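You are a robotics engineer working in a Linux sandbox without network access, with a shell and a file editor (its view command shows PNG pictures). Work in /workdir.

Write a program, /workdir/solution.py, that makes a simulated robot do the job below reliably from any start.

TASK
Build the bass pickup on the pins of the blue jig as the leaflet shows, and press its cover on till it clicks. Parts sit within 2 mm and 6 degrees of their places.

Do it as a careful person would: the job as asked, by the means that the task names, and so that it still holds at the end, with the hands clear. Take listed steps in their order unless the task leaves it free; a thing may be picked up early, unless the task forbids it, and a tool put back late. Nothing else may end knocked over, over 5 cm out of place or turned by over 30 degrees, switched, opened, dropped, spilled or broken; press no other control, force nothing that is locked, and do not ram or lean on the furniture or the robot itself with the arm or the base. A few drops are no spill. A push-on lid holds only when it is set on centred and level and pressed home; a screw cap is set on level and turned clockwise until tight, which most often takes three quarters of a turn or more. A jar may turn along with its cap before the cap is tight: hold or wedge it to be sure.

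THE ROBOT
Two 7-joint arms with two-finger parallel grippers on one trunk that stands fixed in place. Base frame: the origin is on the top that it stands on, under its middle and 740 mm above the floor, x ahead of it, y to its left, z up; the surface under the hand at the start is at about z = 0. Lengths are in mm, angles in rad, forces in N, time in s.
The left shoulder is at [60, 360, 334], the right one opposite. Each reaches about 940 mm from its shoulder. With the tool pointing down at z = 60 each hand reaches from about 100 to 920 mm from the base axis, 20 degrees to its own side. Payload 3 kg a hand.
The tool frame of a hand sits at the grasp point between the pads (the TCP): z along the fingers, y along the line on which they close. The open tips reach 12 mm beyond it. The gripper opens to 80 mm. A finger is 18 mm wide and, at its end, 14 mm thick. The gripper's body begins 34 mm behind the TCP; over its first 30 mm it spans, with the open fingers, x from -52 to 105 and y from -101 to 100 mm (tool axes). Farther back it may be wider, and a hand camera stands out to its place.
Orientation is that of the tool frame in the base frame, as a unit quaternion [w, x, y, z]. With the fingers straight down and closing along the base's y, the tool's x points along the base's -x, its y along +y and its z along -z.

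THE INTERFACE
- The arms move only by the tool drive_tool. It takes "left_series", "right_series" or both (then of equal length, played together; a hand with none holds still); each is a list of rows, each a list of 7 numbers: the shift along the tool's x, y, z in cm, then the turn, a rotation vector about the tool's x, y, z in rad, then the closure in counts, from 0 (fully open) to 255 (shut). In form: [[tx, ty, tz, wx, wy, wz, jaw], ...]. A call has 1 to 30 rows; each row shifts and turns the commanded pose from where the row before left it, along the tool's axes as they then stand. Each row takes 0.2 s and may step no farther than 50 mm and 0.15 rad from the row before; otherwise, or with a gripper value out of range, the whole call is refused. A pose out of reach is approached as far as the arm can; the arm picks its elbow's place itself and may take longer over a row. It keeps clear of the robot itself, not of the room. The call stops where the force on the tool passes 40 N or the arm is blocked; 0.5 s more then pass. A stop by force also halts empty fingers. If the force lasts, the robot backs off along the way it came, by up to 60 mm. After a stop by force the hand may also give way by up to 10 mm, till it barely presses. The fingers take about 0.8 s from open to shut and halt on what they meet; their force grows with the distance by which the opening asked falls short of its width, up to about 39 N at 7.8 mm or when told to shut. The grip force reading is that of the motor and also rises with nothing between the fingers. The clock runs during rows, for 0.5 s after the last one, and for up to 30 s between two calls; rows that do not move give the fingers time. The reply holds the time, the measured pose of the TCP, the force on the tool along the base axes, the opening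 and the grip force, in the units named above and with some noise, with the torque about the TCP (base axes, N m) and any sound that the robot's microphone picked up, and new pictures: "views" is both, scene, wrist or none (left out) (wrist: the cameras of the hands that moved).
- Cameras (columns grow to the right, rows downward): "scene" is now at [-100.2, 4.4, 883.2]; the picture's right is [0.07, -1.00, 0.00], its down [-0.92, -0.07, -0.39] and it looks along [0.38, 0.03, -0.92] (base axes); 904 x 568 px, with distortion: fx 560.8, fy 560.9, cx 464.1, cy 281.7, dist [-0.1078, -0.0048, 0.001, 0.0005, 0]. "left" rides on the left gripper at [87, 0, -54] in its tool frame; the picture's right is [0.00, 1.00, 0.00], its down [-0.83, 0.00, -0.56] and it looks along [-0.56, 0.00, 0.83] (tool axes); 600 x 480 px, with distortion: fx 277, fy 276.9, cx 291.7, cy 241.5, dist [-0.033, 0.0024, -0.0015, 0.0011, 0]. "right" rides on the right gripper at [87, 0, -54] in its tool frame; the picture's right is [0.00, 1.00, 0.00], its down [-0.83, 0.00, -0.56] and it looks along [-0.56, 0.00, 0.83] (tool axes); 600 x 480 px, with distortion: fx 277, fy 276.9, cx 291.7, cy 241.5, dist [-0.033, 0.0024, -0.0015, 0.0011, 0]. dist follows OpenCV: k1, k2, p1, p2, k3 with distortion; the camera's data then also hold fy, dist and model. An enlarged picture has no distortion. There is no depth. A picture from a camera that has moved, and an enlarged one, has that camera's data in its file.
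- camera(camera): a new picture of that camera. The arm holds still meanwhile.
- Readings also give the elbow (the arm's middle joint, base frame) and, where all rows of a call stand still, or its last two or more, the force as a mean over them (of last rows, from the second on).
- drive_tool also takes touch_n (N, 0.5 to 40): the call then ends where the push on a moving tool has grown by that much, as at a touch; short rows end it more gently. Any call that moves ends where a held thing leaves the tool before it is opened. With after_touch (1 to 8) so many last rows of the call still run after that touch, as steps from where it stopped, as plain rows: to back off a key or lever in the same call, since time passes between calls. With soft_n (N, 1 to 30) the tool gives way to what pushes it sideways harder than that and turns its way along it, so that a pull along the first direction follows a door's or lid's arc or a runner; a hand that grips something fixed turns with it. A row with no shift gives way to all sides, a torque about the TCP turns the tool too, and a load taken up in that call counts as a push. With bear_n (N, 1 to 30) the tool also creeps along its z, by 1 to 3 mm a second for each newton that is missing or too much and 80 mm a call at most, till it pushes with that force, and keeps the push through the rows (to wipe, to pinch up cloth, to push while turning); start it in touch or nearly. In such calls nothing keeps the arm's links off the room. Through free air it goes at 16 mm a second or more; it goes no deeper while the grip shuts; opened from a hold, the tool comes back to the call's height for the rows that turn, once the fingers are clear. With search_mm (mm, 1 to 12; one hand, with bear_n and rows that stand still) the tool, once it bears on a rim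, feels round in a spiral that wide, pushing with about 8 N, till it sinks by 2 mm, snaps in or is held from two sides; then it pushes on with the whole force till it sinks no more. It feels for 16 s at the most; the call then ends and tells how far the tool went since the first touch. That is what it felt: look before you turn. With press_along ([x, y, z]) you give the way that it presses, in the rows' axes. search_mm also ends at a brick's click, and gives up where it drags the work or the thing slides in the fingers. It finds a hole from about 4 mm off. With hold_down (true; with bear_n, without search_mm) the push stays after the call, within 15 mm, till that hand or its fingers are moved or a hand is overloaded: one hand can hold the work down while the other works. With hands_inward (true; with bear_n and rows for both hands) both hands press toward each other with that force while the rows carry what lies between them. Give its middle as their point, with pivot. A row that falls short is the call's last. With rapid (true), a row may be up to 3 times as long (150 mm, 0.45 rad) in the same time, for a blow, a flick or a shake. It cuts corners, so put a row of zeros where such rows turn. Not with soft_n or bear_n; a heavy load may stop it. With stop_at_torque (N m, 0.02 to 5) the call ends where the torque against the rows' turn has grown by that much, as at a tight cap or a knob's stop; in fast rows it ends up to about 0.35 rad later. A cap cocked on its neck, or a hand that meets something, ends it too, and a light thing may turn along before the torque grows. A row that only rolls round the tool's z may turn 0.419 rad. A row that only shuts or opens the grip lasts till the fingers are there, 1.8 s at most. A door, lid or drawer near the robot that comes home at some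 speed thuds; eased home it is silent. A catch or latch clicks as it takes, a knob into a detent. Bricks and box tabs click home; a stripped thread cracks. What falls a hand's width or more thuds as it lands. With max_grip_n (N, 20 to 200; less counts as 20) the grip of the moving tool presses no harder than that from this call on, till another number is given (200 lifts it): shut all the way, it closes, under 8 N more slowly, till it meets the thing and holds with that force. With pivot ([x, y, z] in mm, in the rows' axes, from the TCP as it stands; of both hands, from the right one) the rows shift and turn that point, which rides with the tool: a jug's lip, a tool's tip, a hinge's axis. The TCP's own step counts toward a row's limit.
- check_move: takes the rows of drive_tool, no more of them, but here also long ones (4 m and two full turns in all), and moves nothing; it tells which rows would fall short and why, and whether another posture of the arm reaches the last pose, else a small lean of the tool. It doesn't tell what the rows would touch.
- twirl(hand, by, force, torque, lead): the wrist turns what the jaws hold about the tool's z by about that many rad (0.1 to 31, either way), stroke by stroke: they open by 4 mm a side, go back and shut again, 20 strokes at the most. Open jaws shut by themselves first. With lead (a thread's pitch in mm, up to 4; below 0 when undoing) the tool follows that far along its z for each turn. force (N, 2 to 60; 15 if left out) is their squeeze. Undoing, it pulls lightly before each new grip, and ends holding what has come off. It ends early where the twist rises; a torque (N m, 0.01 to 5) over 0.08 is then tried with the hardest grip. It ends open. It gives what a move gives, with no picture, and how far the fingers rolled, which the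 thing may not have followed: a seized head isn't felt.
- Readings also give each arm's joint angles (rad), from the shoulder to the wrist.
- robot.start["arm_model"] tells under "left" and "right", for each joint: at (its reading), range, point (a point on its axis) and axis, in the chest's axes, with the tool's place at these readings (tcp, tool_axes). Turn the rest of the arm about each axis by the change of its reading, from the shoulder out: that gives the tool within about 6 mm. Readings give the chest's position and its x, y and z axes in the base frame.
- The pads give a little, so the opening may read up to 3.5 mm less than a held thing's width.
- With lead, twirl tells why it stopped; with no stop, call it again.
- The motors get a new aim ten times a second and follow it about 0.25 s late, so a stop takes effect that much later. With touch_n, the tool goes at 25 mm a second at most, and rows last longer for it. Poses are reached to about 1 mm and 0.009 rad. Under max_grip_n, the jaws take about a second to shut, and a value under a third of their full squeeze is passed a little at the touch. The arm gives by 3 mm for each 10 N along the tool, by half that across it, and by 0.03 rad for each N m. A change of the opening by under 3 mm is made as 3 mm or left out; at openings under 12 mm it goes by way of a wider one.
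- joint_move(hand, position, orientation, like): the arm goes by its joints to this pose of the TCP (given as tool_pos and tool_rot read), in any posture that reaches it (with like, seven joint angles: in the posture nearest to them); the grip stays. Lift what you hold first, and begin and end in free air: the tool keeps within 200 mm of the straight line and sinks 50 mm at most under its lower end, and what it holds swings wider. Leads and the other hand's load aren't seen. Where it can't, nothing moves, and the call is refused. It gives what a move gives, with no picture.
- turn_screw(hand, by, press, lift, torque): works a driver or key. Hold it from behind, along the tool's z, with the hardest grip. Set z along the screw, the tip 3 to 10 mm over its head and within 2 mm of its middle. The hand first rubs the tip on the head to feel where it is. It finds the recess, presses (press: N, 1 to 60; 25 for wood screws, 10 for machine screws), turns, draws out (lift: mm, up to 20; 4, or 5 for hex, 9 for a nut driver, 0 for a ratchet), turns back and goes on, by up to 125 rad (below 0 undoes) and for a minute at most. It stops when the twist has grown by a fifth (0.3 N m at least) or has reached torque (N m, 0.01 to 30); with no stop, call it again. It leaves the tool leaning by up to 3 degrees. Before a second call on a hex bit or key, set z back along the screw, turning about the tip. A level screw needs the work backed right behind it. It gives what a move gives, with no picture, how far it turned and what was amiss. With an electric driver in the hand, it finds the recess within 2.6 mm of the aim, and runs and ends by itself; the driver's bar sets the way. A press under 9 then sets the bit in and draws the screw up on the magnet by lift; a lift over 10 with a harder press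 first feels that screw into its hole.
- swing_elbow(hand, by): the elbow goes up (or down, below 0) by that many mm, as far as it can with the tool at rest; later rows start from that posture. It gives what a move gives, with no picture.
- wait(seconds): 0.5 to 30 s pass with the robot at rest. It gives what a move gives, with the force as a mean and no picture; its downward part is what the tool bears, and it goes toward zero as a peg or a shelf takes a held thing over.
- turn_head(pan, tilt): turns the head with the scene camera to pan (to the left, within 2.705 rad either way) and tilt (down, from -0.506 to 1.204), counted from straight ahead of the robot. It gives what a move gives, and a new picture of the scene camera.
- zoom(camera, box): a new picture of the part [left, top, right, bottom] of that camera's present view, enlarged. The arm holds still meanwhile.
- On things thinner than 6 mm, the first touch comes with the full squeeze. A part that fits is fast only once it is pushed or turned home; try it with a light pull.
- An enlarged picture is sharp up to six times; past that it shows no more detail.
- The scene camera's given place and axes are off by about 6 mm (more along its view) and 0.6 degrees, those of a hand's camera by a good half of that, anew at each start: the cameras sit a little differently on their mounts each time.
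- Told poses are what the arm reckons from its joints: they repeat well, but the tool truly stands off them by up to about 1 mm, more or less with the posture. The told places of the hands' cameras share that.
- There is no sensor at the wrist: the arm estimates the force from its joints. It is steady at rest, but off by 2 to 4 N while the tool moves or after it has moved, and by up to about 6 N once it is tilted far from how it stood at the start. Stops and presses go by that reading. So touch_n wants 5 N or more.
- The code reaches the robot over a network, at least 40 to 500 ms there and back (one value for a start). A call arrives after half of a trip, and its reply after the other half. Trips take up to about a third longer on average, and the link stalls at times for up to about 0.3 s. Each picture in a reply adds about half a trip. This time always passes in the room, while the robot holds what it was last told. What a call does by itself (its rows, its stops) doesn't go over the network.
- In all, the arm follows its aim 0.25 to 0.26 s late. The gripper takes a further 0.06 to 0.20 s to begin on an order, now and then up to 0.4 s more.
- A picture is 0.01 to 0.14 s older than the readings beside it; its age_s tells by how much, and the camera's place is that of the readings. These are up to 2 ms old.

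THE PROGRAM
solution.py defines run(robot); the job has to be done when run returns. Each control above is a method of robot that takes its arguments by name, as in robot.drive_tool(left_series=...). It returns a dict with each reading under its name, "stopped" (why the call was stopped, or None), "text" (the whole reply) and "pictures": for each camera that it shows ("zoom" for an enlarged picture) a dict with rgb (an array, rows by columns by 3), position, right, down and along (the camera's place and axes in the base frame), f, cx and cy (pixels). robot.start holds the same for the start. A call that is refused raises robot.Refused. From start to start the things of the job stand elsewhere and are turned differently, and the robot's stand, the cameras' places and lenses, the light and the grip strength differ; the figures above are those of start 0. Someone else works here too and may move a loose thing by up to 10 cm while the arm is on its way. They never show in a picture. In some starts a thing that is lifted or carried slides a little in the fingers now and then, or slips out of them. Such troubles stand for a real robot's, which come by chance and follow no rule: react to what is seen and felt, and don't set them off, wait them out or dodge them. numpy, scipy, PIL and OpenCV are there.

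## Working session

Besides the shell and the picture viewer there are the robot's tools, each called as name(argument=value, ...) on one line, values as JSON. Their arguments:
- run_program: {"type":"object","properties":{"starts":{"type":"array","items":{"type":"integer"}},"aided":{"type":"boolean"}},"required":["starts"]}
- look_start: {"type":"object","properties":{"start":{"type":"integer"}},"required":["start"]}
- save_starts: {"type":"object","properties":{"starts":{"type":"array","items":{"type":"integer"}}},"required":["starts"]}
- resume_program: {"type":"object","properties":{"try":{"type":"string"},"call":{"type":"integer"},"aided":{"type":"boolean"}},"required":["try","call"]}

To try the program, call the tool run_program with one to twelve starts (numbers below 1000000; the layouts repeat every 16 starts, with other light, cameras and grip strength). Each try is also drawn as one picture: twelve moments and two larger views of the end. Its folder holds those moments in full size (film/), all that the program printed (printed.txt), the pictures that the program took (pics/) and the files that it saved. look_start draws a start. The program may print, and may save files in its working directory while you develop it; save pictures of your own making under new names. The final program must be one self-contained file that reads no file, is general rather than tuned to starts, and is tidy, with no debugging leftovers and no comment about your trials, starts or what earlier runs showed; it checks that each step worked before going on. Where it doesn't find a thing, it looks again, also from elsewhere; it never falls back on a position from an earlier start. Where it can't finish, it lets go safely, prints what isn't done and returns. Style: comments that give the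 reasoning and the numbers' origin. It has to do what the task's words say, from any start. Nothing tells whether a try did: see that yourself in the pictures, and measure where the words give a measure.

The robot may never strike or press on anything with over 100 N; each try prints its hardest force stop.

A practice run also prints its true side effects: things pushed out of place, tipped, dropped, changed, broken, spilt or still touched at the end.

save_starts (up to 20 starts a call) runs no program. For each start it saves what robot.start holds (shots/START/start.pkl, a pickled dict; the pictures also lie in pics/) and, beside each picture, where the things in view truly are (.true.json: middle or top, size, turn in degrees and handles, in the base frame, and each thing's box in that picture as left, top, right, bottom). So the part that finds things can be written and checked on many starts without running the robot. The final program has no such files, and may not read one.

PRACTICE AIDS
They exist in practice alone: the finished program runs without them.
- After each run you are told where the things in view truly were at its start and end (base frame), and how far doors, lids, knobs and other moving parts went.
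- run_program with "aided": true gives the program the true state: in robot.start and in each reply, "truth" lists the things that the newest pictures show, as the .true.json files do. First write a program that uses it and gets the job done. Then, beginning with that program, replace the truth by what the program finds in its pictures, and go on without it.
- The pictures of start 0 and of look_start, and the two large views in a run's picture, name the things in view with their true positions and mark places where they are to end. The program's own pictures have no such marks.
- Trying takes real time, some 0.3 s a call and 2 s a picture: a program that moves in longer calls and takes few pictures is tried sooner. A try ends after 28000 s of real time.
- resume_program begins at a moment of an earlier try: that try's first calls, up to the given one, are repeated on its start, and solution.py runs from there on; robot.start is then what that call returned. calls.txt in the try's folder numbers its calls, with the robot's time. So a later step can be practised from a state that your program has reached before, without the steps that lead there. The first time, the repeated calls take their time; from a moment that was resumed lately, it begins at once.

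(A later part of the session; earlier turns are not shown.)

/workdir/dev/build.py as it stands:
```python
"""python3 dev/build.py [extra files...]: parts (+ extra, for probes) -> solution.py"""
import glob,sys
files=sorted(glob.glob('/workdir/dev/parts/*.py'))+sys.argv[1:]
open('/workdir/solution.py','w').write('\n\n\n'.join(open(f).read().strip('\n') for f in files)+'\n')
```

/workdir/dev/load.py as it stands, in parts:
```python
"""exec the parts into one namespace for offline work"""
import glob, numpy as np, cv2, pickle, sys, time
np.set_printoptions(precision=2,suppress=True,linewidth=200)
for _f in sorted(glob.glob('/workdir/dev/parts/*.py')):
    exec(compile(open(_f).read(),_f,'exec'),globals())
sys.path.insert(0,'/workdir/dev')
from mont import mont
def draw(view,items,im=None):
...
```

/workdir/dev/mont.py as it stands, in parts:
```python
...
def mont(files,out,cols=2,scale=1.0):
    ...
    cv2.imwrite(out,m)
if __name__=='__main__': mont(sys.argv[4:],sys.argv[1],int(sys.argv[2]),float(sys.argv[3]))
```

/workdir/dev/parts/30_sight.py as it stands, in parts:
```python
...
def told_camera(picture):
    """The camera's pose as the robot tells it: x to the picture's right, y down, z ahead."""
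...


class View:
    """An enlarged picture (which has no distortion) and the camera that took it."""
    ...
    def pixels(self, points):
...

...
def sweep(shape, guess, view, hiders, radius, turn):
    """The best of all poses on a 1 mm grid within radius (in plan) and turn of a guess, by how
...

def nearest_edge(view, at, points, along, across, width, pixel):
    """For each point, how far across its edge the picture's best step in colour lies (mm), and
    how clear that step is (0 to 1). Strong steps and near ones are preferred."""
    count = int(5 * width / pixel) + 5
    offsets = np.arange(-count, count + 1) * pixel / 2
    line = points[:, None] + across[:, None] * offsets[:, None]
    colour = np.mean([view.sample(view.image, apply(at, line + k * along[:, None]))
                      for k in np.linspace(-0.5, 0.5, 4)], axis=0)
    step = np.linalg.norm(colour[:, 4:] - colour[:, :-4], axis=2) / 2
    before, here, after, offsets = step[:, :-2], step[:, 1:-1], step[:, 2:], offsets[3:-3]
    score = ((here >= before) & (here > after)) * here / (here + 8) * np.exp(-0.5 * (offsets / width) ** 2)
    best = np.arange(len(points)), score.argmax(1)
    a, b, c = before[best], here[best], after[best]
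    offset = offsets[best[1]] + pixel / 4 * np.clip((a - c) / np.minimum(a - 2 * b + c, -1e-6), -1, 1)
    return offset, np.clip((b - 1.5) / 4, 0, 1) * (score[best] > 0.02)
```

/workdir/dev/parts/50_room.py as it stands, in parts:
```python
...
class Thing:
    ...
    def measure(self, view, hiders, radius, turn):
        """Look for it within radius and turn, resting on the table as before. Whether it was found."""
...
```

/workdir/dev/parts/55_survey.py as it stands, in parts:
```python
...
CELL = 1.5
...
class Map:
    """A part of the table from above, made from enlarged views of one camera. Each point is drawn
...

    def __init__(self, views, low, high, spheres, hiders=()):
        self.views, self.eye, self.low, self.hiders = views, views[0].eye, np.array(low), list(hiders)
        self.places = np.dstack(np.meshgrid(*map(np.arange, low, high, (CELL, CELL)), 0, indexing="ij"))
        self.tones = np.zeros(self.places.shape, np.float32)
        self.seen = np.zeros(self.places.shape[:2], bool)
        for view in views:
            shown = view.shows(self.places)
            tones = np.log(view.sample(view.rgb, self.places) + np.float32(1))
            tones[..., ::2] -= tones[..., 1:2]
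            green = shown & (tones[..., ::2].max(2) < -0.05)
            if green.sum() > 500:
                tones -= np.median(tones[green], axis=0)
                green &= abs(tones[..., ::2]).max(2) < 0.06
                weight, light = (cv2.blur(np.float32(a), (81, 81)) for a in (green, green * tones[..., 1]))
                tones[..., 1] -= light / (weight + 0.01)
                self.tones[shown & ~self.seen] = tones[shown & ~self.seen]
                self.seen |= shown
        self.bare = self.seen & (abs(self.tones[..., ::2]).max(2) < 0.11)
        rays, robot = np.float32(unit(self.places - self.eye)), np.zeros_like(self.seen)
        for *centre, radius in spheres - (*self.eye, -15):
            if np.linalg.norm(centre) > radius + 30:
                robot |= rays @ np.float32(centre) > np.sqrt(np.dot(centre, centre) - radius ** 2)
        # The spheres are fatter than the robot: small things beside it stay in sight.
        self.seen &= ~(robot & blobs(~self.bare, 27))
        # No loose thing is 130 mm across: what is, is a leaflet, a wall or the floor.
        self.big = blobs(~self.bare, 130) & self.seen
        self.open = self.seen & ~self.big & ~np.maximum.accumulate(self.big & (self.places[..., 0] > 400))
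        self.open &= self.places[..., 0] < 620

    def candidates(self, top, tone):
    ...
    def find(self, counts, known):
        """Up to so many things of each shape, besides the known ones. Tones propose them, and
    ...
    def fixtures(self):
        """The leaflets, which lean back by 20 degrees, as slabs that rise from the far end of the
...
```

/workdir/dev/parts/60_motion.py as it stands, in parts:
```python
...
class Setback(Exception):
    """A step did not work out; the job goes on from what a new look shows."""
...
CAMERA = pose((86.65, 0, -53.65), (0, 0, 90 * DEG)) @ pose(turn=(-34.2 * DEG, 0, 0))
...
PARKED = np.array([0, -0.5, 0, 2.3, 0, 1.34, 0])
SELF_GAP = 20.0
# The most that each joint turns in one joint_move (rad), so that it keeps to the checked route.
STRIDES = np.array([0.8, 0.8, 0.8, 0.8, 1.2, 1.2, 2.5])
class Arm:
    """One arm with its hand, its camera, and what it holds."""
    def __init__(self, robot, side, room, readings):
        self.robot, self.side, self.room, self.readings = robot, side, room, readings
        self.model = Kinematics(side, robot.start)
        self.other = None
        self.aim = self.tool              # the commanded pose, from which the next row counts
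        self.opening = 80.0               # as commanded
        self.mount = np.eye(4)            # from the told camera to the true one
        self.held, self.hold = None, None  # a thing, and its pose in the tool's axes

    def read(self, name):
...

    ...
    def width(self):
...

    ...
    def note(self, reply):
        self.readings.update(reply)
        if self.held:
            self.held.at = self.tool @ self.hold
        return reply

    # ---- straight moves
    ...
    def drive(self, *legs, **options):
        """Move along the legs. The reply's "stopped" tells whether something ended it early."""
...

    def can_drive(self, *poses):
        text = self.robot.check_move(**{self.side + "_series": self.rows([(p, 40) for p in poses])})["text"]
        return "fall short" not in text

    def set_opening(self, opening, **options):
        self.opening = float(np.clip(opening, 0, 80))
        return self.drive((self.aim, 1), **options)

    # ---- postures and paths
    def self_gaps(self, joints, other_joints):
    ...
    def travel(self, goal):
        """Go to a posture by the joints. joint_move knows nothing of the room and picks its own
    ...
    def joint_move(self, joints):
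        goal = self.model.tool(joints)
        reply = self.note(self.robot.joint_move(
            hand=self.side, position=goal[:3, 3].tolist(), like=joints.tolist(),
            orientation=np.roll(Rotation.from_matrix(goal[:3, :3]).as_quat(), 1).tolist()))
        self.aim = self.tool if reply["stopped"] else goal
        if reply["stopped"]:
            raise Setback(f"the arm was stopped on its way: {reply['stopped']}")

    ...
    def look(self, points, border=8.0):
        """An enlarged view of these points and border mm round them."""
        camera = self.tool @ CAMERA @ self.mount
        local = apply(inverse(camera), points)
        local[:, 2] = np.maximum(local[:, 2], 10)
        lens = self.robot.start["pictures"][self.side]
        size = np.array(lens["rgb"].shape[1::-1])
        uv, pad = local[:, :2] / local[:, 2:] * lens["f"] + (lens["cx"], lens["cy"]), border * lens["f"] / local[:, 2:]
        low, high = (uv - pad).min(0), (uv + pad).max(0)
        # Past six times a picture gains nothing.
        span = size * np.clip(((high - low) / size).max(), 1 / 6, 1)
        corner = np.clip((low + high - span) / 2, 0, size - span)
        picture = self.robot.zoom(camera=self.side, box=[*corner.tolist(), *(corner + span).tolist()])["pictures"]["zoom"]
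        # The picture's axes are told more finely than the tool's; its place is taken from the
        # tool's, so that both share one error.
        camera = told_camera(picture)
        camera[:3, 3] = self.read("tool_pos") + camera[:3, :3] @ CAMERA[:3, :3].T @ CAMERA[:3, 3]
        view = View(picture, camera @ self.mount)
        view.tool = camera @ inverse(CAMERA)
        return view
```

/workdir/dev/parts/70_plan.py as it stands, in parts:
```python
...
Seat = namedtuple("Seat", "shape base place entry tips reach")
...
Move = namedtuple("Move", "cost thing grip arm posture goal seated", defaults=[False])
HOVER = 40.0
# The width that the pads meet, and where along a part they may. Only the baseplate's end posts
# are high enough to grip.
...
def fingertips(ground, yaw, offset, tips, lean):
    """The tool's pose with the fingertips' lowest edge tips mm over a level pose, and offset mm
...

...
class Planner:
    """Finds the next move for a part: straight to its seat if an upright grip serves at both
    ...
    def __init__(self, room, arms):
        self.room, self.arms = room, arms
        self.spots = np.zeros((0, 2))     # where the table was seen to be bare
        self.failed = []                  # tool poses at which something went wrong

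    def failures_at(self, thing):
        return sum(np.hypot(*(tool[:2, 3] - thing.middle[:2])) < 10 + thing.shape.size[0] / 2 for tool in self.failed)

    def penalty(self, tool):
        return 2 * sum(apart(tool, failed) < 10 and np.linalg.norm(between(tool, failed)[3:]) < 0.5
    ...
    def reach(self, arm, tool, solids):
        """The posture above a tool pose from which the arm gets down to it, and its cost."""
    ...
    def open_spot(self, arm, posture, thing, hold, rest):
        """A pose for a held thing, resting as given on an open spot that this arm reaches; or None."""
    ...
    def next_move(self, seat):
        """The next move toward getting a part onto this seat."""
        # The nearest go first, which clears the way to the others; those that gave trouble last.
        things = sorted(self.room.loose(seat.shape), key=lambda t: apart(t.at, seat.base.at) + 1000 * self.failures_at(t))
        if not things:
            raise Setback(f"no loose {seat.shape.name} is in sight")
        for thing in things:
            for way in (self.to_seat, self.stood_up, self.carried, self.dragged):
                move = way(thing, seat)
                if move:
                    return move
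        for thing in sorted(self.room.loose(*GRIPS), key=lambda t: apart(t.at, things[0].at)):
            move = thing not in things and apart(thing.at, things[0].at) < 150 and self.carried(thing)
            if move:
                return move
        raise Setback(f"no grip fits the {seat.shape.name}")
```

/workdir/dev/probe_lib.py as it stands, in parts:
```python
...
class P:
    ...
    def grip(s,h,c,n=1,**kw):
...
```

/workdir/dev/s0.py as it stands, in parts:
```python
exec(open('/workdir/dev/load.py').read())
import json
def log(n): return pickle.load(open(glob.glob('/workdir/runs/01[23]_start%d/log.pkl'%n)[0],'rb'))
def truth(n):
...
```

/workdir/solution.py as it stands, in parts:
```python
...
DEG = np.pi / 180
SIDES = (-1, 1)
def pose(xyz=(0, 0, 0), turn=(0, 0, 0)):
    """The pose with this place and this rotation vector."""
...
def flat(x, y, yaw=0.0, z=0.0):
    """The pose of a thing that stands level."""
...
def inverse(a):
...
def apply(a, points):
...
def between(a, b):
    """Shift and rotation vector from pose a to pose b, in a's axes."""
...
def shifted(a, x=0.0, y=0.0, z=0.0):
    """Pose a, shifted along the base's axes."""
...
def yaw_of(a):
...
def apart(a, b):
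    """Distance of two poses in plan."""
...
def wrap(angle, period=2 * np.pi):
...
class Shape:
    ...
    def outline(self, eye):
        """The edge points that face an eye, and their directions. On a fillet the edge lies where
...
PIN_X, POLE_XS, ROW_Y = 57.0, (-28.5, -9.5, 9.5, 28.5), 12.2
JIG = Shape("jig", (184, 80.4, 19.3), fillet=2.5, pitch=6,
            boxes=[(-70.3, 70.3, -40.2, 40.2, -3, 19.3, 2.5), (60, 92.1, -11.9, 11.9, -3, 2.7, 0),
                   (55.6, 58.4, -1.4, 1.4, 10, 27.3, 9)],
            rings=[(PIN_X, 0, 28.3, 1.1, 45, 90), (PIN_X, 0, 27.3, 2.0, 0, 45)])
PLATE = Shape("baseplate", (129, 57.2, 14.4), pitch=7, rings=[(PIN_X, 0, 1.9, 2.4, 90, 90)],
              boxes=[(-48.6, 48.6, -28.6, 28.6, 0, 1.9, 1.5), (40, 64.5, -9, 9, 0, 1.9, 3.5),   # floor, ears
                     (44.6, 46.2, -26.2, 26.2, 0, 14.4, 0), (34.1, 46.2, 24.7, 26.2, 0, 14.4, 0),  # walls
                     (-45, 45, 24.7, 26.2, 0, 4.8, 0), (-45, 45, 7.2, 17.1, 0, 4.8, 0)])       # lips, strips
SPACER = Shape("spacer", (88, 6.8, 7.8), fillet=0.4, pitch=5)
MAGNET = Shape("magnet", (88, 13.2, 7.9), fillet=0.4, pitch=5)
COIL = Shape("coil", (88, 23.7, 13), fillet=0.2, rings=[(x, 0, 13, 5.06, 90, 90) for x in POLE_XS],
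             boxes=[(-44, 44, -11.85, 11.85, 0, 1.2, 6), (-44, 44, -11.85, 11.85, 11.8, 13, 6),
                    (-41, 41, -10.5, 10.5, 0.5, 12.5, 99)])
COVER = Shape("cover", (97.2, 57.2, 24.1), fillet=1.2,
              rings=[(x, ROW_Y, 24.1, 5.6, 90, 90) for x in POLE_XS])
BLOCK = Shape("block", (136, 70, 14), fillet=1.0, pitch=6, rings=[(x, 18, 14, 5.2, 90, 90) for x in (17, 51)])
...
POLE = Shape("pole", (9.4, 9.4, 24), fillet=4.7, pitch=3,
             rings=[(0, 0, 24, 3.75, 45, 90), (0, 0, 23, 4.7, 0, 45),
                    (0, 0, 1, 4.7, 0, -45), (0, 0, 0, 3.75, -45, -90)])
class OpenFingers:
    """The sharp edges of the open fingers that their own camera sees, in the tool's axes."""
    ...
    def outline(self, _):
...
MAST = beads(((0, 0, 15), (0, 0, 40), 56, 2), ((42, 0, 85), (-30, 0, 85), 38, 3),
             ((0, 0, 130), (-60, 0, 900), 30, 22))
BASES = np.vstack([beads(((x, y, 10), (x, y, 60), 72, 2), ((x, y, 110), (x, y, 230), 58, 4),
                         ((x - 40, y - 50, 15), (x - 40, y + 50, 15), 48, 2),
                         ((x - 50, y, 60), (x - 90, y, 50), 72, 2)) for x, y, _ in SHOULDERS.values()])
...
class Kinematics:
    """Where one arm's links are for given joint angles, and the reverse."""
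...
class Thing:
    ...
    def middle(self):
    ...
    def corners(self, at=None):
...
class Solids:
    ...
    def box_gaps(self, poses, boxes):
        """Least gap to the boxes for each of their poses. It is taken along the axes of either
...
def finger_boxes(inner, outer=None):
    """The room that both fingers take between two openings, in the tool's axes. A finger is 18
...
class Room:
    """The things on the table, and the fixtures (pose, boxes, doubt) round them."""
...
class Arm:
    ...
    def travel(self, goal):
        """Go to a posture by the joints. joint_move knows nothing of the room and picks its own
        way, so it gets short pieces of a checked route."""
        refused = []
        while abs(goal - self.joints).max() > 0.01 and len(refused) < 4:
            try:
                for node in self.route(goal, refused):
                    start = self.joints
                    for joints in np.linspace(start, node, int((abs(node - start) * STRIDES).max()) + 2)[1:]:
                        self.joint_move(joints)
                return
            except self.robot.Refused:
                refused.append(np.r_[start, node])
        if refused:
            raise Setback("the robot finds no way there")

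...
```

View /workdir/runs/003_start0/pics/003_zoom.png

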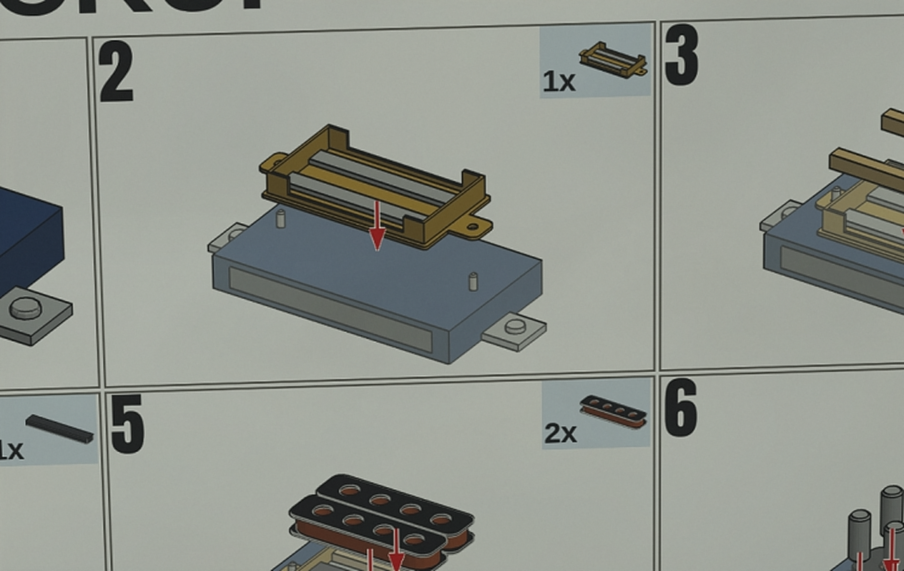

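```bash
cd /workdir; df -h . | tail -1
cat > dev/parts/75_eyes.py <<'EOF'
# ---------------------------------------------------------------- keeping track of the room
# What lies about, big things first: what is found hides and rules out what is looked for later.
COUNTS = {JIG: 1, BLOCK: 1, COVER: 1, PLATE: 1, COIL: 2, MAGNET: 1, SPACER: 2, POLE: 8}
TABLE = (-20, -1000), (680, 520)


def patch(xs, ys):
    """The corners of a rectangle on the table."""
    return np.array([(x, y, 0) for x in xs for y in ys], float)


class Eyes:
    """Keeps the room up to date: roughly by the scene camera, finely by the hands' cameras."""

    def __init__(self, robot, room, arms, planner):
        self.robot, self.room, self.arms, self.planner = robot, room, arms, planner
        self.scene = np.eye(4)            # from the told scene camera to the true one, in plan
        self.doubt = 25.0                 # 6 mm and 0.6 degrees, twice over, seen from 900 mm
        lens = robot.start["pictures"]["scene"]
        eye, along = np.array(lens["position"]), np.array(lens["along"])
        self.centre = (eye - along * eye[2] / along[2])[:2]   # of the work: where the head looks

    def hiders(self, arm, view, *but):
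        return self.room.hiders(*but) + [(view.tool, finger_boxes(arm.width))]

    def calibrate(self, arm):
        """Find where the hand's camera truly sits, from how it sees its own open fingers."""
        fingers = OpenFingers()
        points = fingers.outline(None)[0]
        views = [arm.look(apply(arm.tool, points[points[:, 1] * side > 0]), 9) for side in SIDES]
        for view in views:
            view.pose, view.eye = CAMERA, CAMERA[:3, 3]
        guesses = [np.mean([sweep(fingers, pose((0, 0, z)), view, [], 10, 0) for view in views], 0)
                   for z in np.linspace(-7.5, 7.5, 7)]
        at, support = best_fit(fingers, guesses, (4, 4, 4, 0.35, 0.35, 0.35), views, (), 1.2)
        if support < 0.6:
            raise Setback(f"the {arm.side} camera does not make out its fingers")
        arm.mount = inverse(CAMERA) @ inverse(at) @ CAMERA

    # ---- from afar
    def scene_view(self, points=None):
        lens = self.robot.start["pictures"]["scene"]
        size, centre = np.array(lens["rgb"].shape[1::-1]), np.array([lens["cx"], lens["cy"]])
        low, high = size * 0, size
        if points is not None:
            ray = (View(lens, self.scene @ told_camera(lens)).pixels(points) - centre) / lens["f"]
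            uv = centre + ray * lens["f"] * (1 + lens["dist"][0] * np.minimum((ray ** 2).sum(1, keepdims=True), 1.5))
            low, high = np.clip(uv.min(0), 0, size - 60), np.clip(uv.max(0), 60, size)
        picture = self.robot.zoom(camera="scene", box=[*low.tolist(), *high.tolist()])["pictures"]["zoom"]
        return View(picture, self.scene @ told_camera(picture))

    def map(self, views, hiders=()):
        spheres = [MAST[:12], BASES] + [np.hstack(arm.model.spheres(arm.joints))[0] for arm in self.arms]
        return Map(views, *TABLE, self.centre, np.vstack(spheres), hiders)

    def maps(self):
        """The table as the scene camera sees it; then, for what the arms' bases hide from that
        one, as each hand sees it when it looks back at its base, and when it looks ahead."""
        for arm in self.arms:
            arm.travel(PARKED)
        tiles = [patch(xs, self.centre[1] + np.array(ys))
                 for xs in ((-10, 320), (280, 610)) for ys in ((-540, -30), (-110, 400))]
        table = self.map([self.scene_view(points) for points in tiles + [None]])
        self.room.fixtures = [(at, boxes, doubt + self.doubt) for at, boxes, doubt in table.fixtures()]
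        self.planner.spots = table.places[::16, ::16, :2][cv2.erode(np.uint8(table.bare), np.ones((15, 15)))[::16, ::16] > 0]
        yield table
        for (turn, bands), arm in itertools.product(((-np.pi, ((-20, 230), (190, 440))), (0, ((350, 620),))), self.arms):
            arm.set_opening(80)
            arm.travel(PARKED + np.eye(7)[6] * turn * arm.model.signs[6])
            views = [arm.look(patch(xs, arm.model.shoulder[1] + np.array(ys)), 0)
                     for xs in bands for ys in ((-350, -90), (-130, 130), (90, 350))]
            table = self.map(views, [(views[0].tool, finger_boxes(80))])
            arm.travel(PARKED)
            yield table

    def survey(self, counts):
        """Find the loose things anew. One that a close look did not bear out is kept as something
        to steer round, but the search goes on as if it were missing."""
        before, things = self.room.things, [t for t in self.room.things if t.at[2, 3] > 10 or t.fitted]

        def missing():
            return {shape: count - sum(t.shape is shape and not self.planner.doubted(t) for t in things)
                    for shape, count in counts.items()}

        for table in self.maps():
            wanted = missing()
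            for thing in self.planner.ghosts:
                wanted[thing.shape] += wanted[thing.shape] > 0
            things += table.find(wanted, things)
            # What this camera cannot see stays where it was last seen.
            things += [t for t in before if not table.shows(t.middle) and not any(map(t.overlaps, things))
                       and missing().get(t.shape, 0) > 0]
            self.room.things, before = things, []
            if max(missing().values()) <= 0:
                break

    def find_jig(self):
        """Find the jig and measure it by hand; the difference corrects the scene camera."""
        self.survey({JIG: 1})
        if not self.room.things:
            raise Setback("the jig is not in sight")
        jig = self.room.things[0]
        seen, solids = jig.ground, self.room.solids()
        tools = [fingertips(seen, yaw * DEG, -20, 60, 0) for yaw in (0, 180, 90, 270)]
        arm, (posture, _) = min(((arm, self.planner.reach(arm, tool, solids)) for arm in self.arms for tool in tools),
                                key=lambda way: way[1][1])
        if posture is None:
            raise Setback("the jig is out of reach")
        arm.travel(posture)
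        for radius in (40, 4):
            view = arm.look(jig.corners(), radius)
            if not jig.measure(view, self.hiders(arm, view, jig), radius, 3 * DEG):
                raise Setback("the jig does not show from close by")
        jig.fitted = True
        self.scene, self.doubt = flat(0, 0, 0, -jig.at[2, 3]) @ jig.ground @ inverse(seen) @ flat(0, 0, 0, seen[2, 3]), 0.0
        self.centre = jig.at[:2, 3]
        return jig

    # ---- from close by
    def examine(self, arm, thing):
        """Measure a loose thing from above it, and with it those round it."""
        view, rough = arm.look(thing.corners(), 30), thing.middle
        if not thing.measure(view, self.hiders(arm, view, thing), 11, 6 * DEG):
            self.room.things.remove(thing)
            self.planner.ghosts.append(thing)
            raise Setback(f"the {thing.shape.name} is not where it was seen")
        error, thing.exact = (thing.middle - rough)[:2] * (not thing.exact), True
        near = [t for t in self.room.things if not (t.exact or t.fitted) and apart(t.at, thing.at) < 60 + t.shape.size[0]]
        if near:
            view = arm.look(np.vstack([t.corners() for t in near]), 6)
        for other in near:
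            other.at = shifted(other.at, *error * (np.hypot(*error) < 6))
            if view.shows(other.corners()).mean() > 0.7:
                other.exact = other.measure(view, self.hiders(arm, view, other), 6, 3 * DEG)

    def check_hold(self, arm):
        """Measure the held part in the fingers. It can slide along the pads and turn between them."""
        thing = arm.held
        view = arm.look(thing.corners(), 8)
        hiders, round_ = self.hiders(arm, view, thing), thing.shape is POLE
        at, support = fit(thing.shape, view.tool @ arm.hold, (1.5, 1.5, 0.6, 1, 1, 0.01) if round_ else (1.5, 1, 0.6, 1, 0.25, 1),
                          [view], hiders, 1.2)
        if support < 0.8:
            slides = itertools.product((0, -2.5, 2.5, -5, 5), (0, 2.5, 5), (0, -4, 4, -8, 8))
            guesses = [view.tool @ pose((x, 0, 8 + z), (0, turn * DEG, 0)) @ pose((0, 0, -8)) @ arm.hold for x, z, turn in slides]
            slid = best_fit(thing.shape, guesses, (2, 2, 2, 3, 3, 0.01) if round_ else (3, 1, 2, 1, 3, 1), [view], hiders, 2.0)
            at, support = slid if slid[1] > support + 0.08 else (at, support)
        if support < 0.55:
            raise Setback(f"the {thing.shape.name} does not show in the fingers")
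        arm.hold = inverse(view.tool) @ at
        thing.at = arm.tool @ arm.hold

    def check_base(self, arm, base, *but):
        """Measure what a part goes on. All that sits on the jig moves with it, since the looks
        differ by the errors of arm and camera."""
        view = arm.look(base.corners(), 6)
        hiders = self.hiders(arm, view, base, *but)
        guess = sweep(base.shape, base.ground, view, hiders, 3, DEG)
        at, support = fit(base.shape, guess, (3, 3, 0.7, 0.2, 0.2, 2), [view], hiders, 0.8)
        if support < 0.55:
            raise Setback(f"the {base.shape.name} does not show on the jig")
        change = at @ inverse(base.at)
        for thing in self.room.things:
            if thing.fitted:
                thing.at = change @ thing.at

    def check_seat(self, arm, thing, seat, place):
        """Measure a part that was let go over its place. Whether it sits there."""
        thing.at = seat.base.at @ place
        self.check_base(arm, seat.base)
        goal = seat.base.at @ place
        view = arm.look(np.vstack([thing.corners(goal), thing.corners(shifted(goal, z=seat.entry))]), 5)
        hiders = self.hiders(arm, view, thing)
        doubt = (0.3, 0.3, 2, 1, 1, 0.01) if thing.shape is POLE else (1, 1, 1.5, 3, 2, 1)
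        thing.at, support = fit(thing.shape, goal, doubt, [view], hiders, 1.2)
        if support < 0.8:
            guesses = [goal] + [shifted(goal, z=z) for z in np.arange(2, seat.entry + 2, 2)]
            thing.at, support = best_fit(thing.shape, guesses, doubt, [view], hiders, 2.0)
        if support < 0.55:
            self.room.things.remove(thing)
            raise Setback(f"the {thing.shape.name} does not show at its place")
        off = between(goal, thing.at)
        return abs(off[:3]).max() < 1.3 and abs(off[3:]).max() < (4 if thing.shape is POLE else 2.5) * DEG
EOF
cat > dev/parts/80_job.py <<'EOF'
# ---------------------------------------------------------------- the job
# Where to try again when a part meets a rim: mm along and across it, about its play in the seat.
NUDGES = ((0, 0), (0, 0), (0.7, 0), (-0.7, 0), (0, 0.5), (0, -0.5), (1.4, 0), (-1.4, 0))
ROUNDS = 12


class Unfinished(Exception):
    """A step failed in every round."""


class Job:
    """Builds the pickup part by part, with one arm at a time."""

    def __init__(self, robot):
        self.room, readings = Room(), dict(robot.start)
        self.arms = [Arm(robot, side, self.room, readings) for side in ("right", "left")]
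        self.arms[0].other, self.arms[1].other = self.arms[::-1]
        self.planner = Planner(self.room, self.arms)
        self.eyes = Eyes(robot, self.room, self.arms, self.planner)
        self.stale = True                 # the table has to be looked over before the next move

    def build(self):
        """The leaflet's steps. The places follow from the parts' sizes."""
        # Until the leaflets are seen, the hands keep out of the room that they may take.
        self.room.fixtures = [(LEVEL, np.array([[(450, -900, 0), (900, 900, 270)]]), 0)]
        for arm in self.arms:
            self.insist(f"setting up the {arm.side} arm", self.set_up, arm)
        jig = self.insist("finding the jig", self.eyes.find_jig)
        plate = self.fit_part(Seat(PLATE, jig, (0, 0, 19.3), entry=9, tips=4, reach=38))
        for side in SIDES:
            self.fit_part(Seat(SPACER, plate, (0, side * 20.95, 1.9), entry=12.5, tips=3.6, reach=20))
        self.fit_part(Seat(MAGNET, plate, (0, 0, 1.9), entry=12.5, tips=5, reach=20))
        # One finger of the second coil comes down over the first, so that coil is held higher.
        coils = [self.fit_part(Seat(COIL, plate, (0, -ROW_Y, 9.8), entry=4.6, tips=6, reach=19)),
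                 self.fit_part(Seat(COIL, plate, (0, ROW_Y, 9.8), entry=13, tips=10, reach=19))]
        for coil, x in itertools.product(coils, POLE_XS):
            self.fit_part(Seat(POLE, coil, (x, 0, -5), entry=18, tips=17, reach=5.5))
        self.fit_part(Seat(COVER, plate, (0, 0, 1.9), entry=27, tips=8, reach=0))

    def insist(self, what, step, *details):
        """Repeat a step till it gives a result, from cleared hands after each setback."""
        troubled = False
        for _ in range(ROUNDS):
            try:
                if troubled:
                    self.clear_hands()
                troubled, result = False, step(*details)
                if result:
                    return result
            except Setback as why:
                print(f"{what}: {why}")
                troubled = self.stale = True
        raise Unfinished(what)

    def set_up(self, arm):
        arm.drive((shifted(arm.aim, z=max(0, 350 - arm.aim[2, 3])), 40))
        arm.travel(PARKED)
        self.eyes.calibrate(arm)
        return True

    def fit_part(self, seat):
        thing = self.insist(f"fitting the {seat.shape.name}", self.make_move, seat)
        print(f"the {seat.shape.name} is fitted")
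        return thing

    def make_move(self, seat):
        """One move toward filling a seat. Gives the part once it sits there."""
        if self.stale:
            self.eyes.survey(COUNTS)
            self.stale = False
        move = self.approach(seat)
        try:
            if not move.grip.width:
                return self.drag(move)
            self.take(move)
            return self.insert(move, seat) if move.seated else self.put_down(move.arm, move.goal)
        except Setback:
            self.planner.failed.append(move.grip.tool)
            raise

    # ---- getting hold of a part
    def approach(self, seat):
        """Bring a hand over a part and look at it, till the best move starts from right there."""
        move = self.planner.next_move(seat)
        for _ in range(5):
            arm, last = move.arm, move
            arm.other.travel(PARKED)
            arm.set_opening(80)
            arm.travel(move.posture)
            self.eyes.examine(arm, move.thing)
            move = self.planner.next_move(seat)
            if move.thing is last.thing and move.arm is arm:
                arm.travel(move.posture)
                return move
        raise Setback("each look changes the plan")

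    def come_down(self, move):
        """Lower the fingers from the hover to the grip, feeling for anything in their way."""
        arm, tool = move.arm, move.grip.tool
        arm.opening = move.grip.opening
        arm.drive((shifted(tool, z=HOVER), 10), (shifted(tool, z=HOVER), 10))
        if not arm.can_drive(tool):
            raise Setback("the arm cannot get down to it")
        arm.drive((shifted(tool, z=6), 5), (tool, 3), touch_n=8)
        if np.linalg.norm(between(tool, arm.tool)[:3]) > 2:
            raise Setback("the fingers met something on their way down")

    def take(self, move):
        arm = move.arm
        self.come_down(move)
        arm.set_opening(0)
        # The pads give, so the opening reads up to 3.5 mm less than the width.
        if not -3.5 < arm.width - move.grip.width < 1.5:
            arm.set_opening(move.grip.opening)
            raise Setback(f"the fingers closed to {arm.width:.0f} mm, not on the {move.thing.shape.name}")
        arm.take_up(move.thing)
        arm.rise()

    def drag(self, move):
        """Press on a part's top with about 5 N (1.5 mm of the arm's give) and slide it."""
        arm = move.arm
        self.come_down(move)
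        start, end = (shifted(at @ inverse(move.thing.at) @ move.grip.tool, z=-1.5) for at in (move.thing.at, move.goal))
        reply = arm.drive((start, 1), (start, 1), (end, 4))
        arm.rise()
        # Whether the part came along shows only in a new look; if not, the next try differs.
        self.planner.failed.append(move.grip.tool)
        self.stale = True
        if reply["stopped"]:
            raise Setback("the drag was stopped")

    # ---- getting rid of it
    def carry(self, arm, goal):
        """Bring the held part to HOVER mm over a pose, and see how it lies in the fingers then."""
        posture, _ = self.planner.reach(arm, goal @ inverse(arm.hold), self.room.solids(arm.held))
        if posture is None:
            raise Setback("the arm cannot bring it there")
        arm.travel(posture)

    def put_down(self, arm, goal):
        thing = arm.held
        self.carry(arm, goal)
        tool = goal @ inverse(arm.hold)
        arm.drive((shifted(tool, z=8), 5), (shifted(tool, z=-0.7), 1.5), touch_n=8)
        arm.let_go(12)
        arm.rise()
        thing.exact = False
        if thing.shape is POLE and abs(thing.at[2, 2]) > 0.7:
            thing.at = flat(*thing.middle[:2])

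    def insert(self, move, seat):
        """Lower the held part into its seat, as far as the fingers have room, and let it go."""
        arm, thing, base = move.arm, move.thing, seat.base
        place, play = inverse(base.at) @ move.goal, 5.0
        self.carry(arm, shifted(move.goal, z=seat.entry / 2))
        for nudge in NUDGES:
            self.eyes.check_hold(arm)
            if arm.drive((shifted(base.at @ place @ inverse(arm.hold), z=seat.entry + 5), 5), touch_n=8)["stopped"]:
                raise Setback("something lies on the jig")
            self.eyes.check_base(arm, base)
            goal = base.at @ place @ flat(0, 0, -yaw_of(place)) @ flat(*nudge, yaw_of(place))
            tool, heights = goal @ inverse(arm.hold), np.arange(0, seat.entry, 0.25)
            room = self.room.solids(thing).box_gaps([shifted(tool, z=z) for z in heights],
                                                    finger_boxes(move.grip.width, move.grip.width + play))
            low = heights[np.argmax(room > min(0.4, room.max() - 0.01))]
            arm.drive((shifted(tool, z=seat.entry + 7), 3), (shifted(tool, z=seat.entry + 1), 3),
                      (shifted(tool, z=low), 1.5), touch_n=12)
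            if thing.at[2, 3] - goal[2, 3] < low + (4.5 if thing.shape is COVER else 1.6):
                break
            arm.drive((shifted(tool, z=seat.entry + 5), 4))
        else:
            raise Setback(f"the {thing.shape.name} does not go in")
        if thing.shape is COVER:
            self.press(arm)
        arm.let_go(play)
        arm.rise()
        if not self.eyes.check_seat(arm, thing, seat, place):
            raise Setback(f"the {thing.shape.name} does not sit at its place")
        thing.fitted = True
        return thing

    def press(self, arm):
        reply = arm.drive(*[(arm.aim, 1)] * 12, bear_n=28)
        if "click" not in reply["text"]:
            raise Setback("the cover did not click")

    def clear_hands(self):
        """Lift the hands away, and put what they hold on an open spot."""
        for arm in self.arms:
            if arm.tool[2, 3] < 90:
                arm.rise()
            if arm.held:
                rest = LEVEL if abs(arm.held.at[2, 2]) > 0.7 else LYING
                goal = self.planner.open_spot(arm, arm.joints, arm.held, arm.hold, rest)
                if goal is None:
                    raise Setback(f"there is no room to put the {arm.held.shape.name} down")
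                self.put_down(arm, goal)
        for arm in self.arms:
            arm.travel(PARKED)


def run(robot):
    job = Job(robot)
    try:
        job.build()
        print("the pickup is built and its cover has clicked")
    except Unfinished as step:
        print(f"not done: {step}, and the steps after it")
    try:
        job.insist("clearing the hands", lambda: job.clear_hands() or True)
    except Unfinished as step:
        print(f"not done: {step}")
EOF
python3 - <<'EOF'
import re
def sub(f,a,b):
    s=open(f).read(); assert s.count(a)==1,(f,a,s.count(a)); open(f,'w').write(s.replace(a,b))
P='/workdir/dev/parts/'
sub(P+'30_sight.py','''def nearest_edge(''','''def best_fit(shape, guesses, *details):
    return max((fit(shape, guess, *details) for guess in guesses), key=lambda result: result[1])


def nearest_edge(''')
sub(P+'55_survey.py','''    def __init__(self, views, low, high, spheres, hiders=()):''','''    def __init__(self, views, low, high, centre, spheres, hiders=()):''')
sub(P+'55_survey.py','''        self.open &= self.places[..., 0] < 620
''','''        self.open &= (self.places[..., 0] < 620) & (np.linalg.norm(self.places[..., :2] - centre, axis=2) < 520)

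    def shows(self, point):
        cell = np.clip((point[:2] - self.low) / CELL, 0, np.array(self.seen.shape) - 1)
        return self.seen[tuple(cell.astype(int))]
''')
sub(P+'60_motion.py','''        self.held, self.hold = None, None  # a thing, and its pose in the tool's axes
''','''        self.held = self.hold = self.span = None   # a thing, its pose in the tool's axes, the opening on it
''')
sub(P+'60_motion.py','''        if self.held:
            self.held.at = self.tool @ self.hold
        return reply
''','''        thing = self.held
        if thing:
            thing.at = self.tool @ self.hold
            if self.width < self.span - 2.5:
                self.held, self.aim = None, self.tool
                self.room.things.remove(thing)
                raise Setback(f"the {thing.shape.name} slipped out of the fingers")
        return reply

    def take_up(self, thing):
        self.held, self.hold, self.span = thing, inverse(self.tool) @ thing.at, self.width

    def let_go(self, play):
        """Open by so much more than the part's width; the pads have given by about 1 mm."""
        self.held = None
        self.set_opening(self.span + 1 + play)
''')
sub(P+'60_motion.py','''    def can_drive(''','''    def rise(self):
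        """Straight up by HOVER, gently at first."""
        if self.drive((shifted(self.aim, z=6), 3), (shifted(self.aim, z=HOVER), 12))["stopped"]:
            raise Setback("the hand is caught")

    def can_drive(''')
sub(P+'60_motion.py','''        self.opening = float(np.clip(opening, 0, 80))
        return self.drive((self.aim, 1), **options)
''','''        self.opening = float(np.clip(opening, 0, 80))
        if abs(self.opening - self.width) > 1:
            self.drive((self.aim, 1))
''')
sub(P+'60_motion.py','def set_opening(self, opening, **options):','def set_opening(self, opening):')
sub(P+'60_motion.py','SELF_GAP = 20.0\n','SELF_GAP, HOVER = 20.0, 40.0\n')
sub(P+'70_plan.py','HOVER = 40.0\n','')
sub(P+'70_plan.py','''        self.failed = []                  # tool poses at which something went wrong
''','''        self.failed = []                  # tool poses at which something went wrong
        self.ghosts = []                  # things that a close look did not bear out

    def doubted(self, thing):
        return sum(ghost.shape is thing.shape and apart(ghost.at, thing.at) < 12 for ghost in self.ghosts)
''')
sub(P+'70_plan.py','''key=lambda t: apart(t.at, seat.base.at) + 1000 * self.failures_at(t))''','''
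                        key=lambda t: apart(t.at, seat.base.at) + 1000 * (self.failures_at(t) + self.doubted(t)))''')
EOF
sed -i 's/self.room.loose(seat.shape), $/self.room.loose(seat.shape),/' dev/parts/70_plan.py
cat > dev/spy.py <<'EOF'
# ---- DEV ONLY: instrumentation
import pickle, time, sys, traceback
np.set_printoptions(precision=2,suppress=True,linewidth=220)
SPY=dict(n=0,t=0,log=[],quiet=0,rd={})
def p6(a): return np.r_[a[:3,3],Rotation.from_matrix(a[:3,:3]).as_euler('xyz',degrees=True)]
def d6(a,b):
    d=between(a,b); d[3:]/=DEG; return d
_print=print
def print(*a): _print('[%d %.0fs]'%(SPY['n'],SPY['t']),*a,flush=True)
class SpyRobot:
    def __init__(s,r): s.r=r; s.start=r.start; s.Refused=r.Refused
    def __getattr__(s,name):
        def call(**k):
            SPY['n']+=1
            try: r=getattr(s.r,name)(**k)
            except s.r.Refused as e: print('  REFUSED',name,str(e)[:150]); raise
            SPY['t']=r.get('time',SPY['t'])
            if 'pictures' in r and 'zoom' in r['pictures']: r['pictures']['zoom']['n']=SPY['n']
            side=k.get('hand') or ('left' if 'left_series' in k else 'right')
            if name=='check_move':
                if 'fall short' in r['text']: print('  check',r['text'][:200])
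            elif name!='zoom':
                extra=[l for l in r['text'].split('\n') if l and not l.startswith(('time','left_','right_','chest','head','truth','['))]
                if r.get('stopped') or extra or 'bear_n' in k: print('  ',name,side,(r.get('stopped') or '')[:90],'|',' / '.join(extra)[:260],'F',r[side+'_force'],'w',r[side+'_gripper_width'])
            return r
        return call
_View=View.__init__
def _vi(s,picture,camera): _View(s,picture,camera); s.n=picture.get('n',0)
View.__init__=_vi
_fit,_best=fit,best_fit
def _rec(shape,guess,at,sup,views,hiders,doubt):
    who=[f.name for f in traceback.extract_stack() if f.name in('calibrate','find_jig','examine','check_hold','check_base','check_seat','find')]
    if 'find' in who or SPY['quiet']: return
    v=views[0]; name=getattr(shape,'name','fingers')
    print('   fit',who[-1] if who else '',name,'pic',v.n,'sup %.2f'%sup,'d',d6(guess,at),'at',p6(at))
    SPY['log'].append(dict(who=who,n=v.n,f=v.f,c=v.centre,pose=v.pose,tool=getattr(v,'tool',None),shape=name,guess=guess,at=at,sup=sup,hiders=list(hiders),doubt=doubt))
def fit(shape,guess,doubt,views,hiders=(),reach=1.5):
    at,sup=_fit(shape,guess,doubt,views,hiders,reach); _rec(shape,guess,at,sup,views,hiders,doubt); return at,sup
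def best_fit(shape,guesses,doubt,views,hiders,reach):
    SPY['quiet']+=1
    try: at,sup=_best(shape,guesses,doubt,views,hiders,reach)
    finally: SPY['quiet']-=1
    _rec(shape,guesses[0],at,sup,views,hiders,doubt); return at,sup
def _wrap(cls,name,after):
    f=getattr(cls,name)
    def g(s,*a,**k):
        t0=time.process_time(); r=f(s,*a,**k); after(s,r,time.process_time()-t0,*a,**k); return r
    setattr(cls,name,g)
_wrap(Planner,'next_move',lambda s,m,dt,seat: print(' PLAN',m.thing.shape.name,m.thing.middle[:2].round(),'' if m.thing.upright else 'LYING','seat' if m.seated else 'carry' if m.grip.width else 'drag',m.arm.side,'lean %.0f'%(np.arcsin(m.grip.tool[2,0])/DEG),'yaw %.0f'%(wrap(yaw_of(m.grip.tool)+np.pi)/DEG),'open %.1f'%m.grip.opening,'cost %.1f'%m.cost,'to',m.goal[:2,3].round(),'q',m.posture,'%.1fs'%dt))
_wrap(Map,'find',lambda s,F,dt,c,k: print(' FIND',{x.name:n for x,n in c.items() if n>0},'->',' '.join('%s%s(%.0f,%.0f|%.0f)'%(f.shape.name[:2],'' if f.upright else 'L',*f.middle[:2],100*f.support) for f in F),'%.1fs'%dt))
def _drv(s,r,dt,*legs,**o):
    if o: print('   drive',o,'off',d6(legs[-1][0],s.tool),'F',s.read('force'),'T',s.read('ft_torque'),'z %.1f'%s.tool[2,3])
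_wrap(Arm,'drive',_drv)
_wrap(Arm,'take_up',lambda s,r,dt,t: print('   took',t.shape.name,'w',s.width,'hold',p6(s.hold)))
_wrap(Eyes,'check_seat',lambda s,r,dt,arm,t,seat,place: print('  SEAT',t.shape.name,r,d6(seat.base.at@place,t.at)))
_wrap(Eyes,'find_jig',lambda s,r,dt: print(' scene corr',p6(s.scene),'jig',p6(r.at)))
_run=run
def run(robot):
    try: _run(SpyRobot(robot))
    finally: pickle.dump(SPY['log'],open('log.pkl','wb'))
EOF
cat > dev/ov.py <<'EOF'
"""python3 dev/ov.py RUN out.png cols scale picnumbers... : overlays of the logged fits"""
exec(open('/workdir/dev/load.py').read())
import os
SH={s.name:s for s in COUNTS}; SH['fingers']=OpenFingers()
def rundir(r): return glob.glob('/workdir/runs/*%s'%r)[-1]
def fits(r): return pickle.load(open(rundir(r)+'/log.pkl','rb'))
def view_of(r,e):
    rgb=cv2.imread(rundir(r)+'/pics/%03d_zoom.png'%e['n'])[:,:,::-1]
    v=View(dict(rgb=rgb,f=e['f'],cx=e['c'][0],cy=e['c'][1]),e['pose']); v.tool=e['tool']; return v
if __name__=='__main__':
    r,out,cols,scale=sys.argv[1:5]; L=fits(r); fs=[]
    for n in map(int,sys.argv[5:]):
        es=[e for e in L if e['n']==abs(n)]
        im=cv2.imread(rundir(r)+'/pics/%03d_zoom.png'%abs(n))
        if n>0:
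            for e in {e['shape']+str(e['guess'][:2,3].round(-1)):e for e in es}.values(): im=draw(view_of(r,e),[(SH[e['shape']],e['at'],e['hiders'],(0,0,255))],im)
        cv2.putText(im,'%d %s'%(abs(n),' '.join('%s %.2f'%(e['shape'],e['sup']) for e in es)),(5,20),0,.6,(0,255,255),2)
        f='/tmp/ov%d.png'%len(fs); cv2.imwrite(f,im); fs.append(f)
    os.system('python3 /workdir/dev/mont.py %s %s %s %s'%(out,cols,scale,' '.join(fs)))
EOF
python3 dev/build.py dev/spy.py; python3 -c "
exec(open('/workdir/solution.py').read())
import pickle
rd=pickle.load(open('/workdir/dev/cache16.pkl','rb'))[3]
k=Kinematics('right',rd); print(p6(k.tool(PARKED)), k.limits, k.signs)
k=Kinematics('left',rd); print(p6(k.tool(PARKED)), k.limits, k.signs)
s=pickle.load(open('/workdir/shots/6/start.pkl','rb')); print({k:v for k,v in s['pictures']['scene'].items() if k!='rgb'})
for n in range(16):
    s=pickle.load(open('/workdir/shots/%d/start.pkl'%n,'rb')); l=s['pictures']['scene']; e,a=np.array(l['position']),np.array(l['along']); print(n,(e-a*e[2]/a[2])[:2],s['left_tool_pos'],s['right_tool_pos'])
"
```

```text
/dev/vda        252G  2.0G   80G   3% /
[0 0s] [ 461.93 -360.    437.11  180.      0.09  180.  ] [[-2.86 -1.73 -2.86  0.1  -2.86 -0.58 -3.65]
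 [ 2.86  1.73  2.86  3.04  2.86  3.12  2.08]] [1 1 1 1 1 1 1]
[0 0s] [461.93 360.   437.11 180.     0.09 180.  ] [[-2.86 -1.73 -2.86  0.1  -2.86 -0.58 -3.65]
 [ 2.86  1.73  2.86  3.04  2.86  3.12  2.08]] [-1  1 -1  1 -1  1 -1]
[0 0s] {'position': array([-104.4,  -42.8,  892.1]), 'right': array([-0.61, -0.79,  0.  ]), 'down': array([-0.68,  0.52, -0.51]), 'along': array([ 0.4 , -0.31, -0.86]), 'f': 531.4, 'cx': 464.1, 'cy': 281.7, 'fy': 531.5, 'dist': array([-0.11, -0.  ,  0.  ,  0.  ,  0.  ]), 'model': 'radial', 'age_s': 0.118}
[0 0s] 0 [267.74  32.06] [532.7, 172.5, 305.2] [596.4, -295.1, 281.0]
[0 0s] 1 [ 297.17 -134.71] [555.4, 67.4, 308.1] [381.6, -363.6, 328.8]
[0 0s] 2 [327.55  15.56] [549.1, 222.9, 339.3] [535.9, -227.6, 333.2]
[0 0s] 3 [282.48  18.19] [609.0, 291.1, 345.3] [560.1, -269.2, 351.4]
[0 0s] 4 [275.09 -48.49] [677.7, 154.2, 302.5] [492.3, -265.9, 280.1]
[0 0s] 5 [ 330.19 -108.63] [472.7, 233.4, 317.8] [525.4, -195.6, 337.6]
[0 0s] 6 [ 312.51 -362.49] [583.7, -83.0, 285.4] [69.0, -779.5, 276.2]
[0 0s] 7 [304.04 -65.58] [595.7, 310.1, 325.7] [527.4, -252.7, 288.8]
[0 0s] 8 [274.6    6.08] [507.1, 153.1, 292.6] [555.6, -405.6, 352.2]
[0 0s] 9 [254.21   9.58] [583.6, 316.4, 320.6] [643.2, -210.7, 274.4]
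[0 0s] 10 [ 363.55 -161.73] [541.1, 143.9, 276.4] [494.8, -312.1, 351.9]
[0 0s] 11 [371.78 165.3 ] [488.0, 277.3, 297.4] [572.6, -126.3, 349.6]
[0 0s] 12 [ 310.6  -254.93] [551.2, -97.4, 297.9] [408.4, -489.3, 351.2]
[0 0s] 13 [ 300.76 -333.12] [514.0, 161.2, 336.7] [608.0, -343.9, 302.1]
[0 0s] 14 [275.66 -87.25] [528.2, 124.4, 332.3] [541.5, -374.0, 327.2]
[0 0s] 15 [330.2   60.12] [579.9, 377.3, 320.7] [532.7, -148.9, 303.0]
```

```bash
cd /workdir; cat > dev/ed.py <<'EOF'
P='/workdir/dev/parts/'
import glob
def sub(f,a,b):
    f=glob.glob(P+f+'*')[0] if not f.startswith('/') else f
    s=open(f).read(); assert s.count(a)==1,(f,a,s.count(a)); open(f,'w').write(s.replace(a,b))
EOF
python3 - <<'EOF'
exec(open('/workdir/dev/ed.py').read())
sub('75','PARKED + np.eye(7)[6] * turn * arm.model.signs[6]','PARKED + np.eye(7)[6] * turn')
sub('60','while abs(goal - self.joints).max() > 0.01 and','while abs(goal - self.joints).max() > 0.03 and')
EOF
python3 dev/build.py dev/spy.py; python3 -m pyflakes solution.py 2>&1 | head
```

```text
python3.13: No module named pyflakes
```

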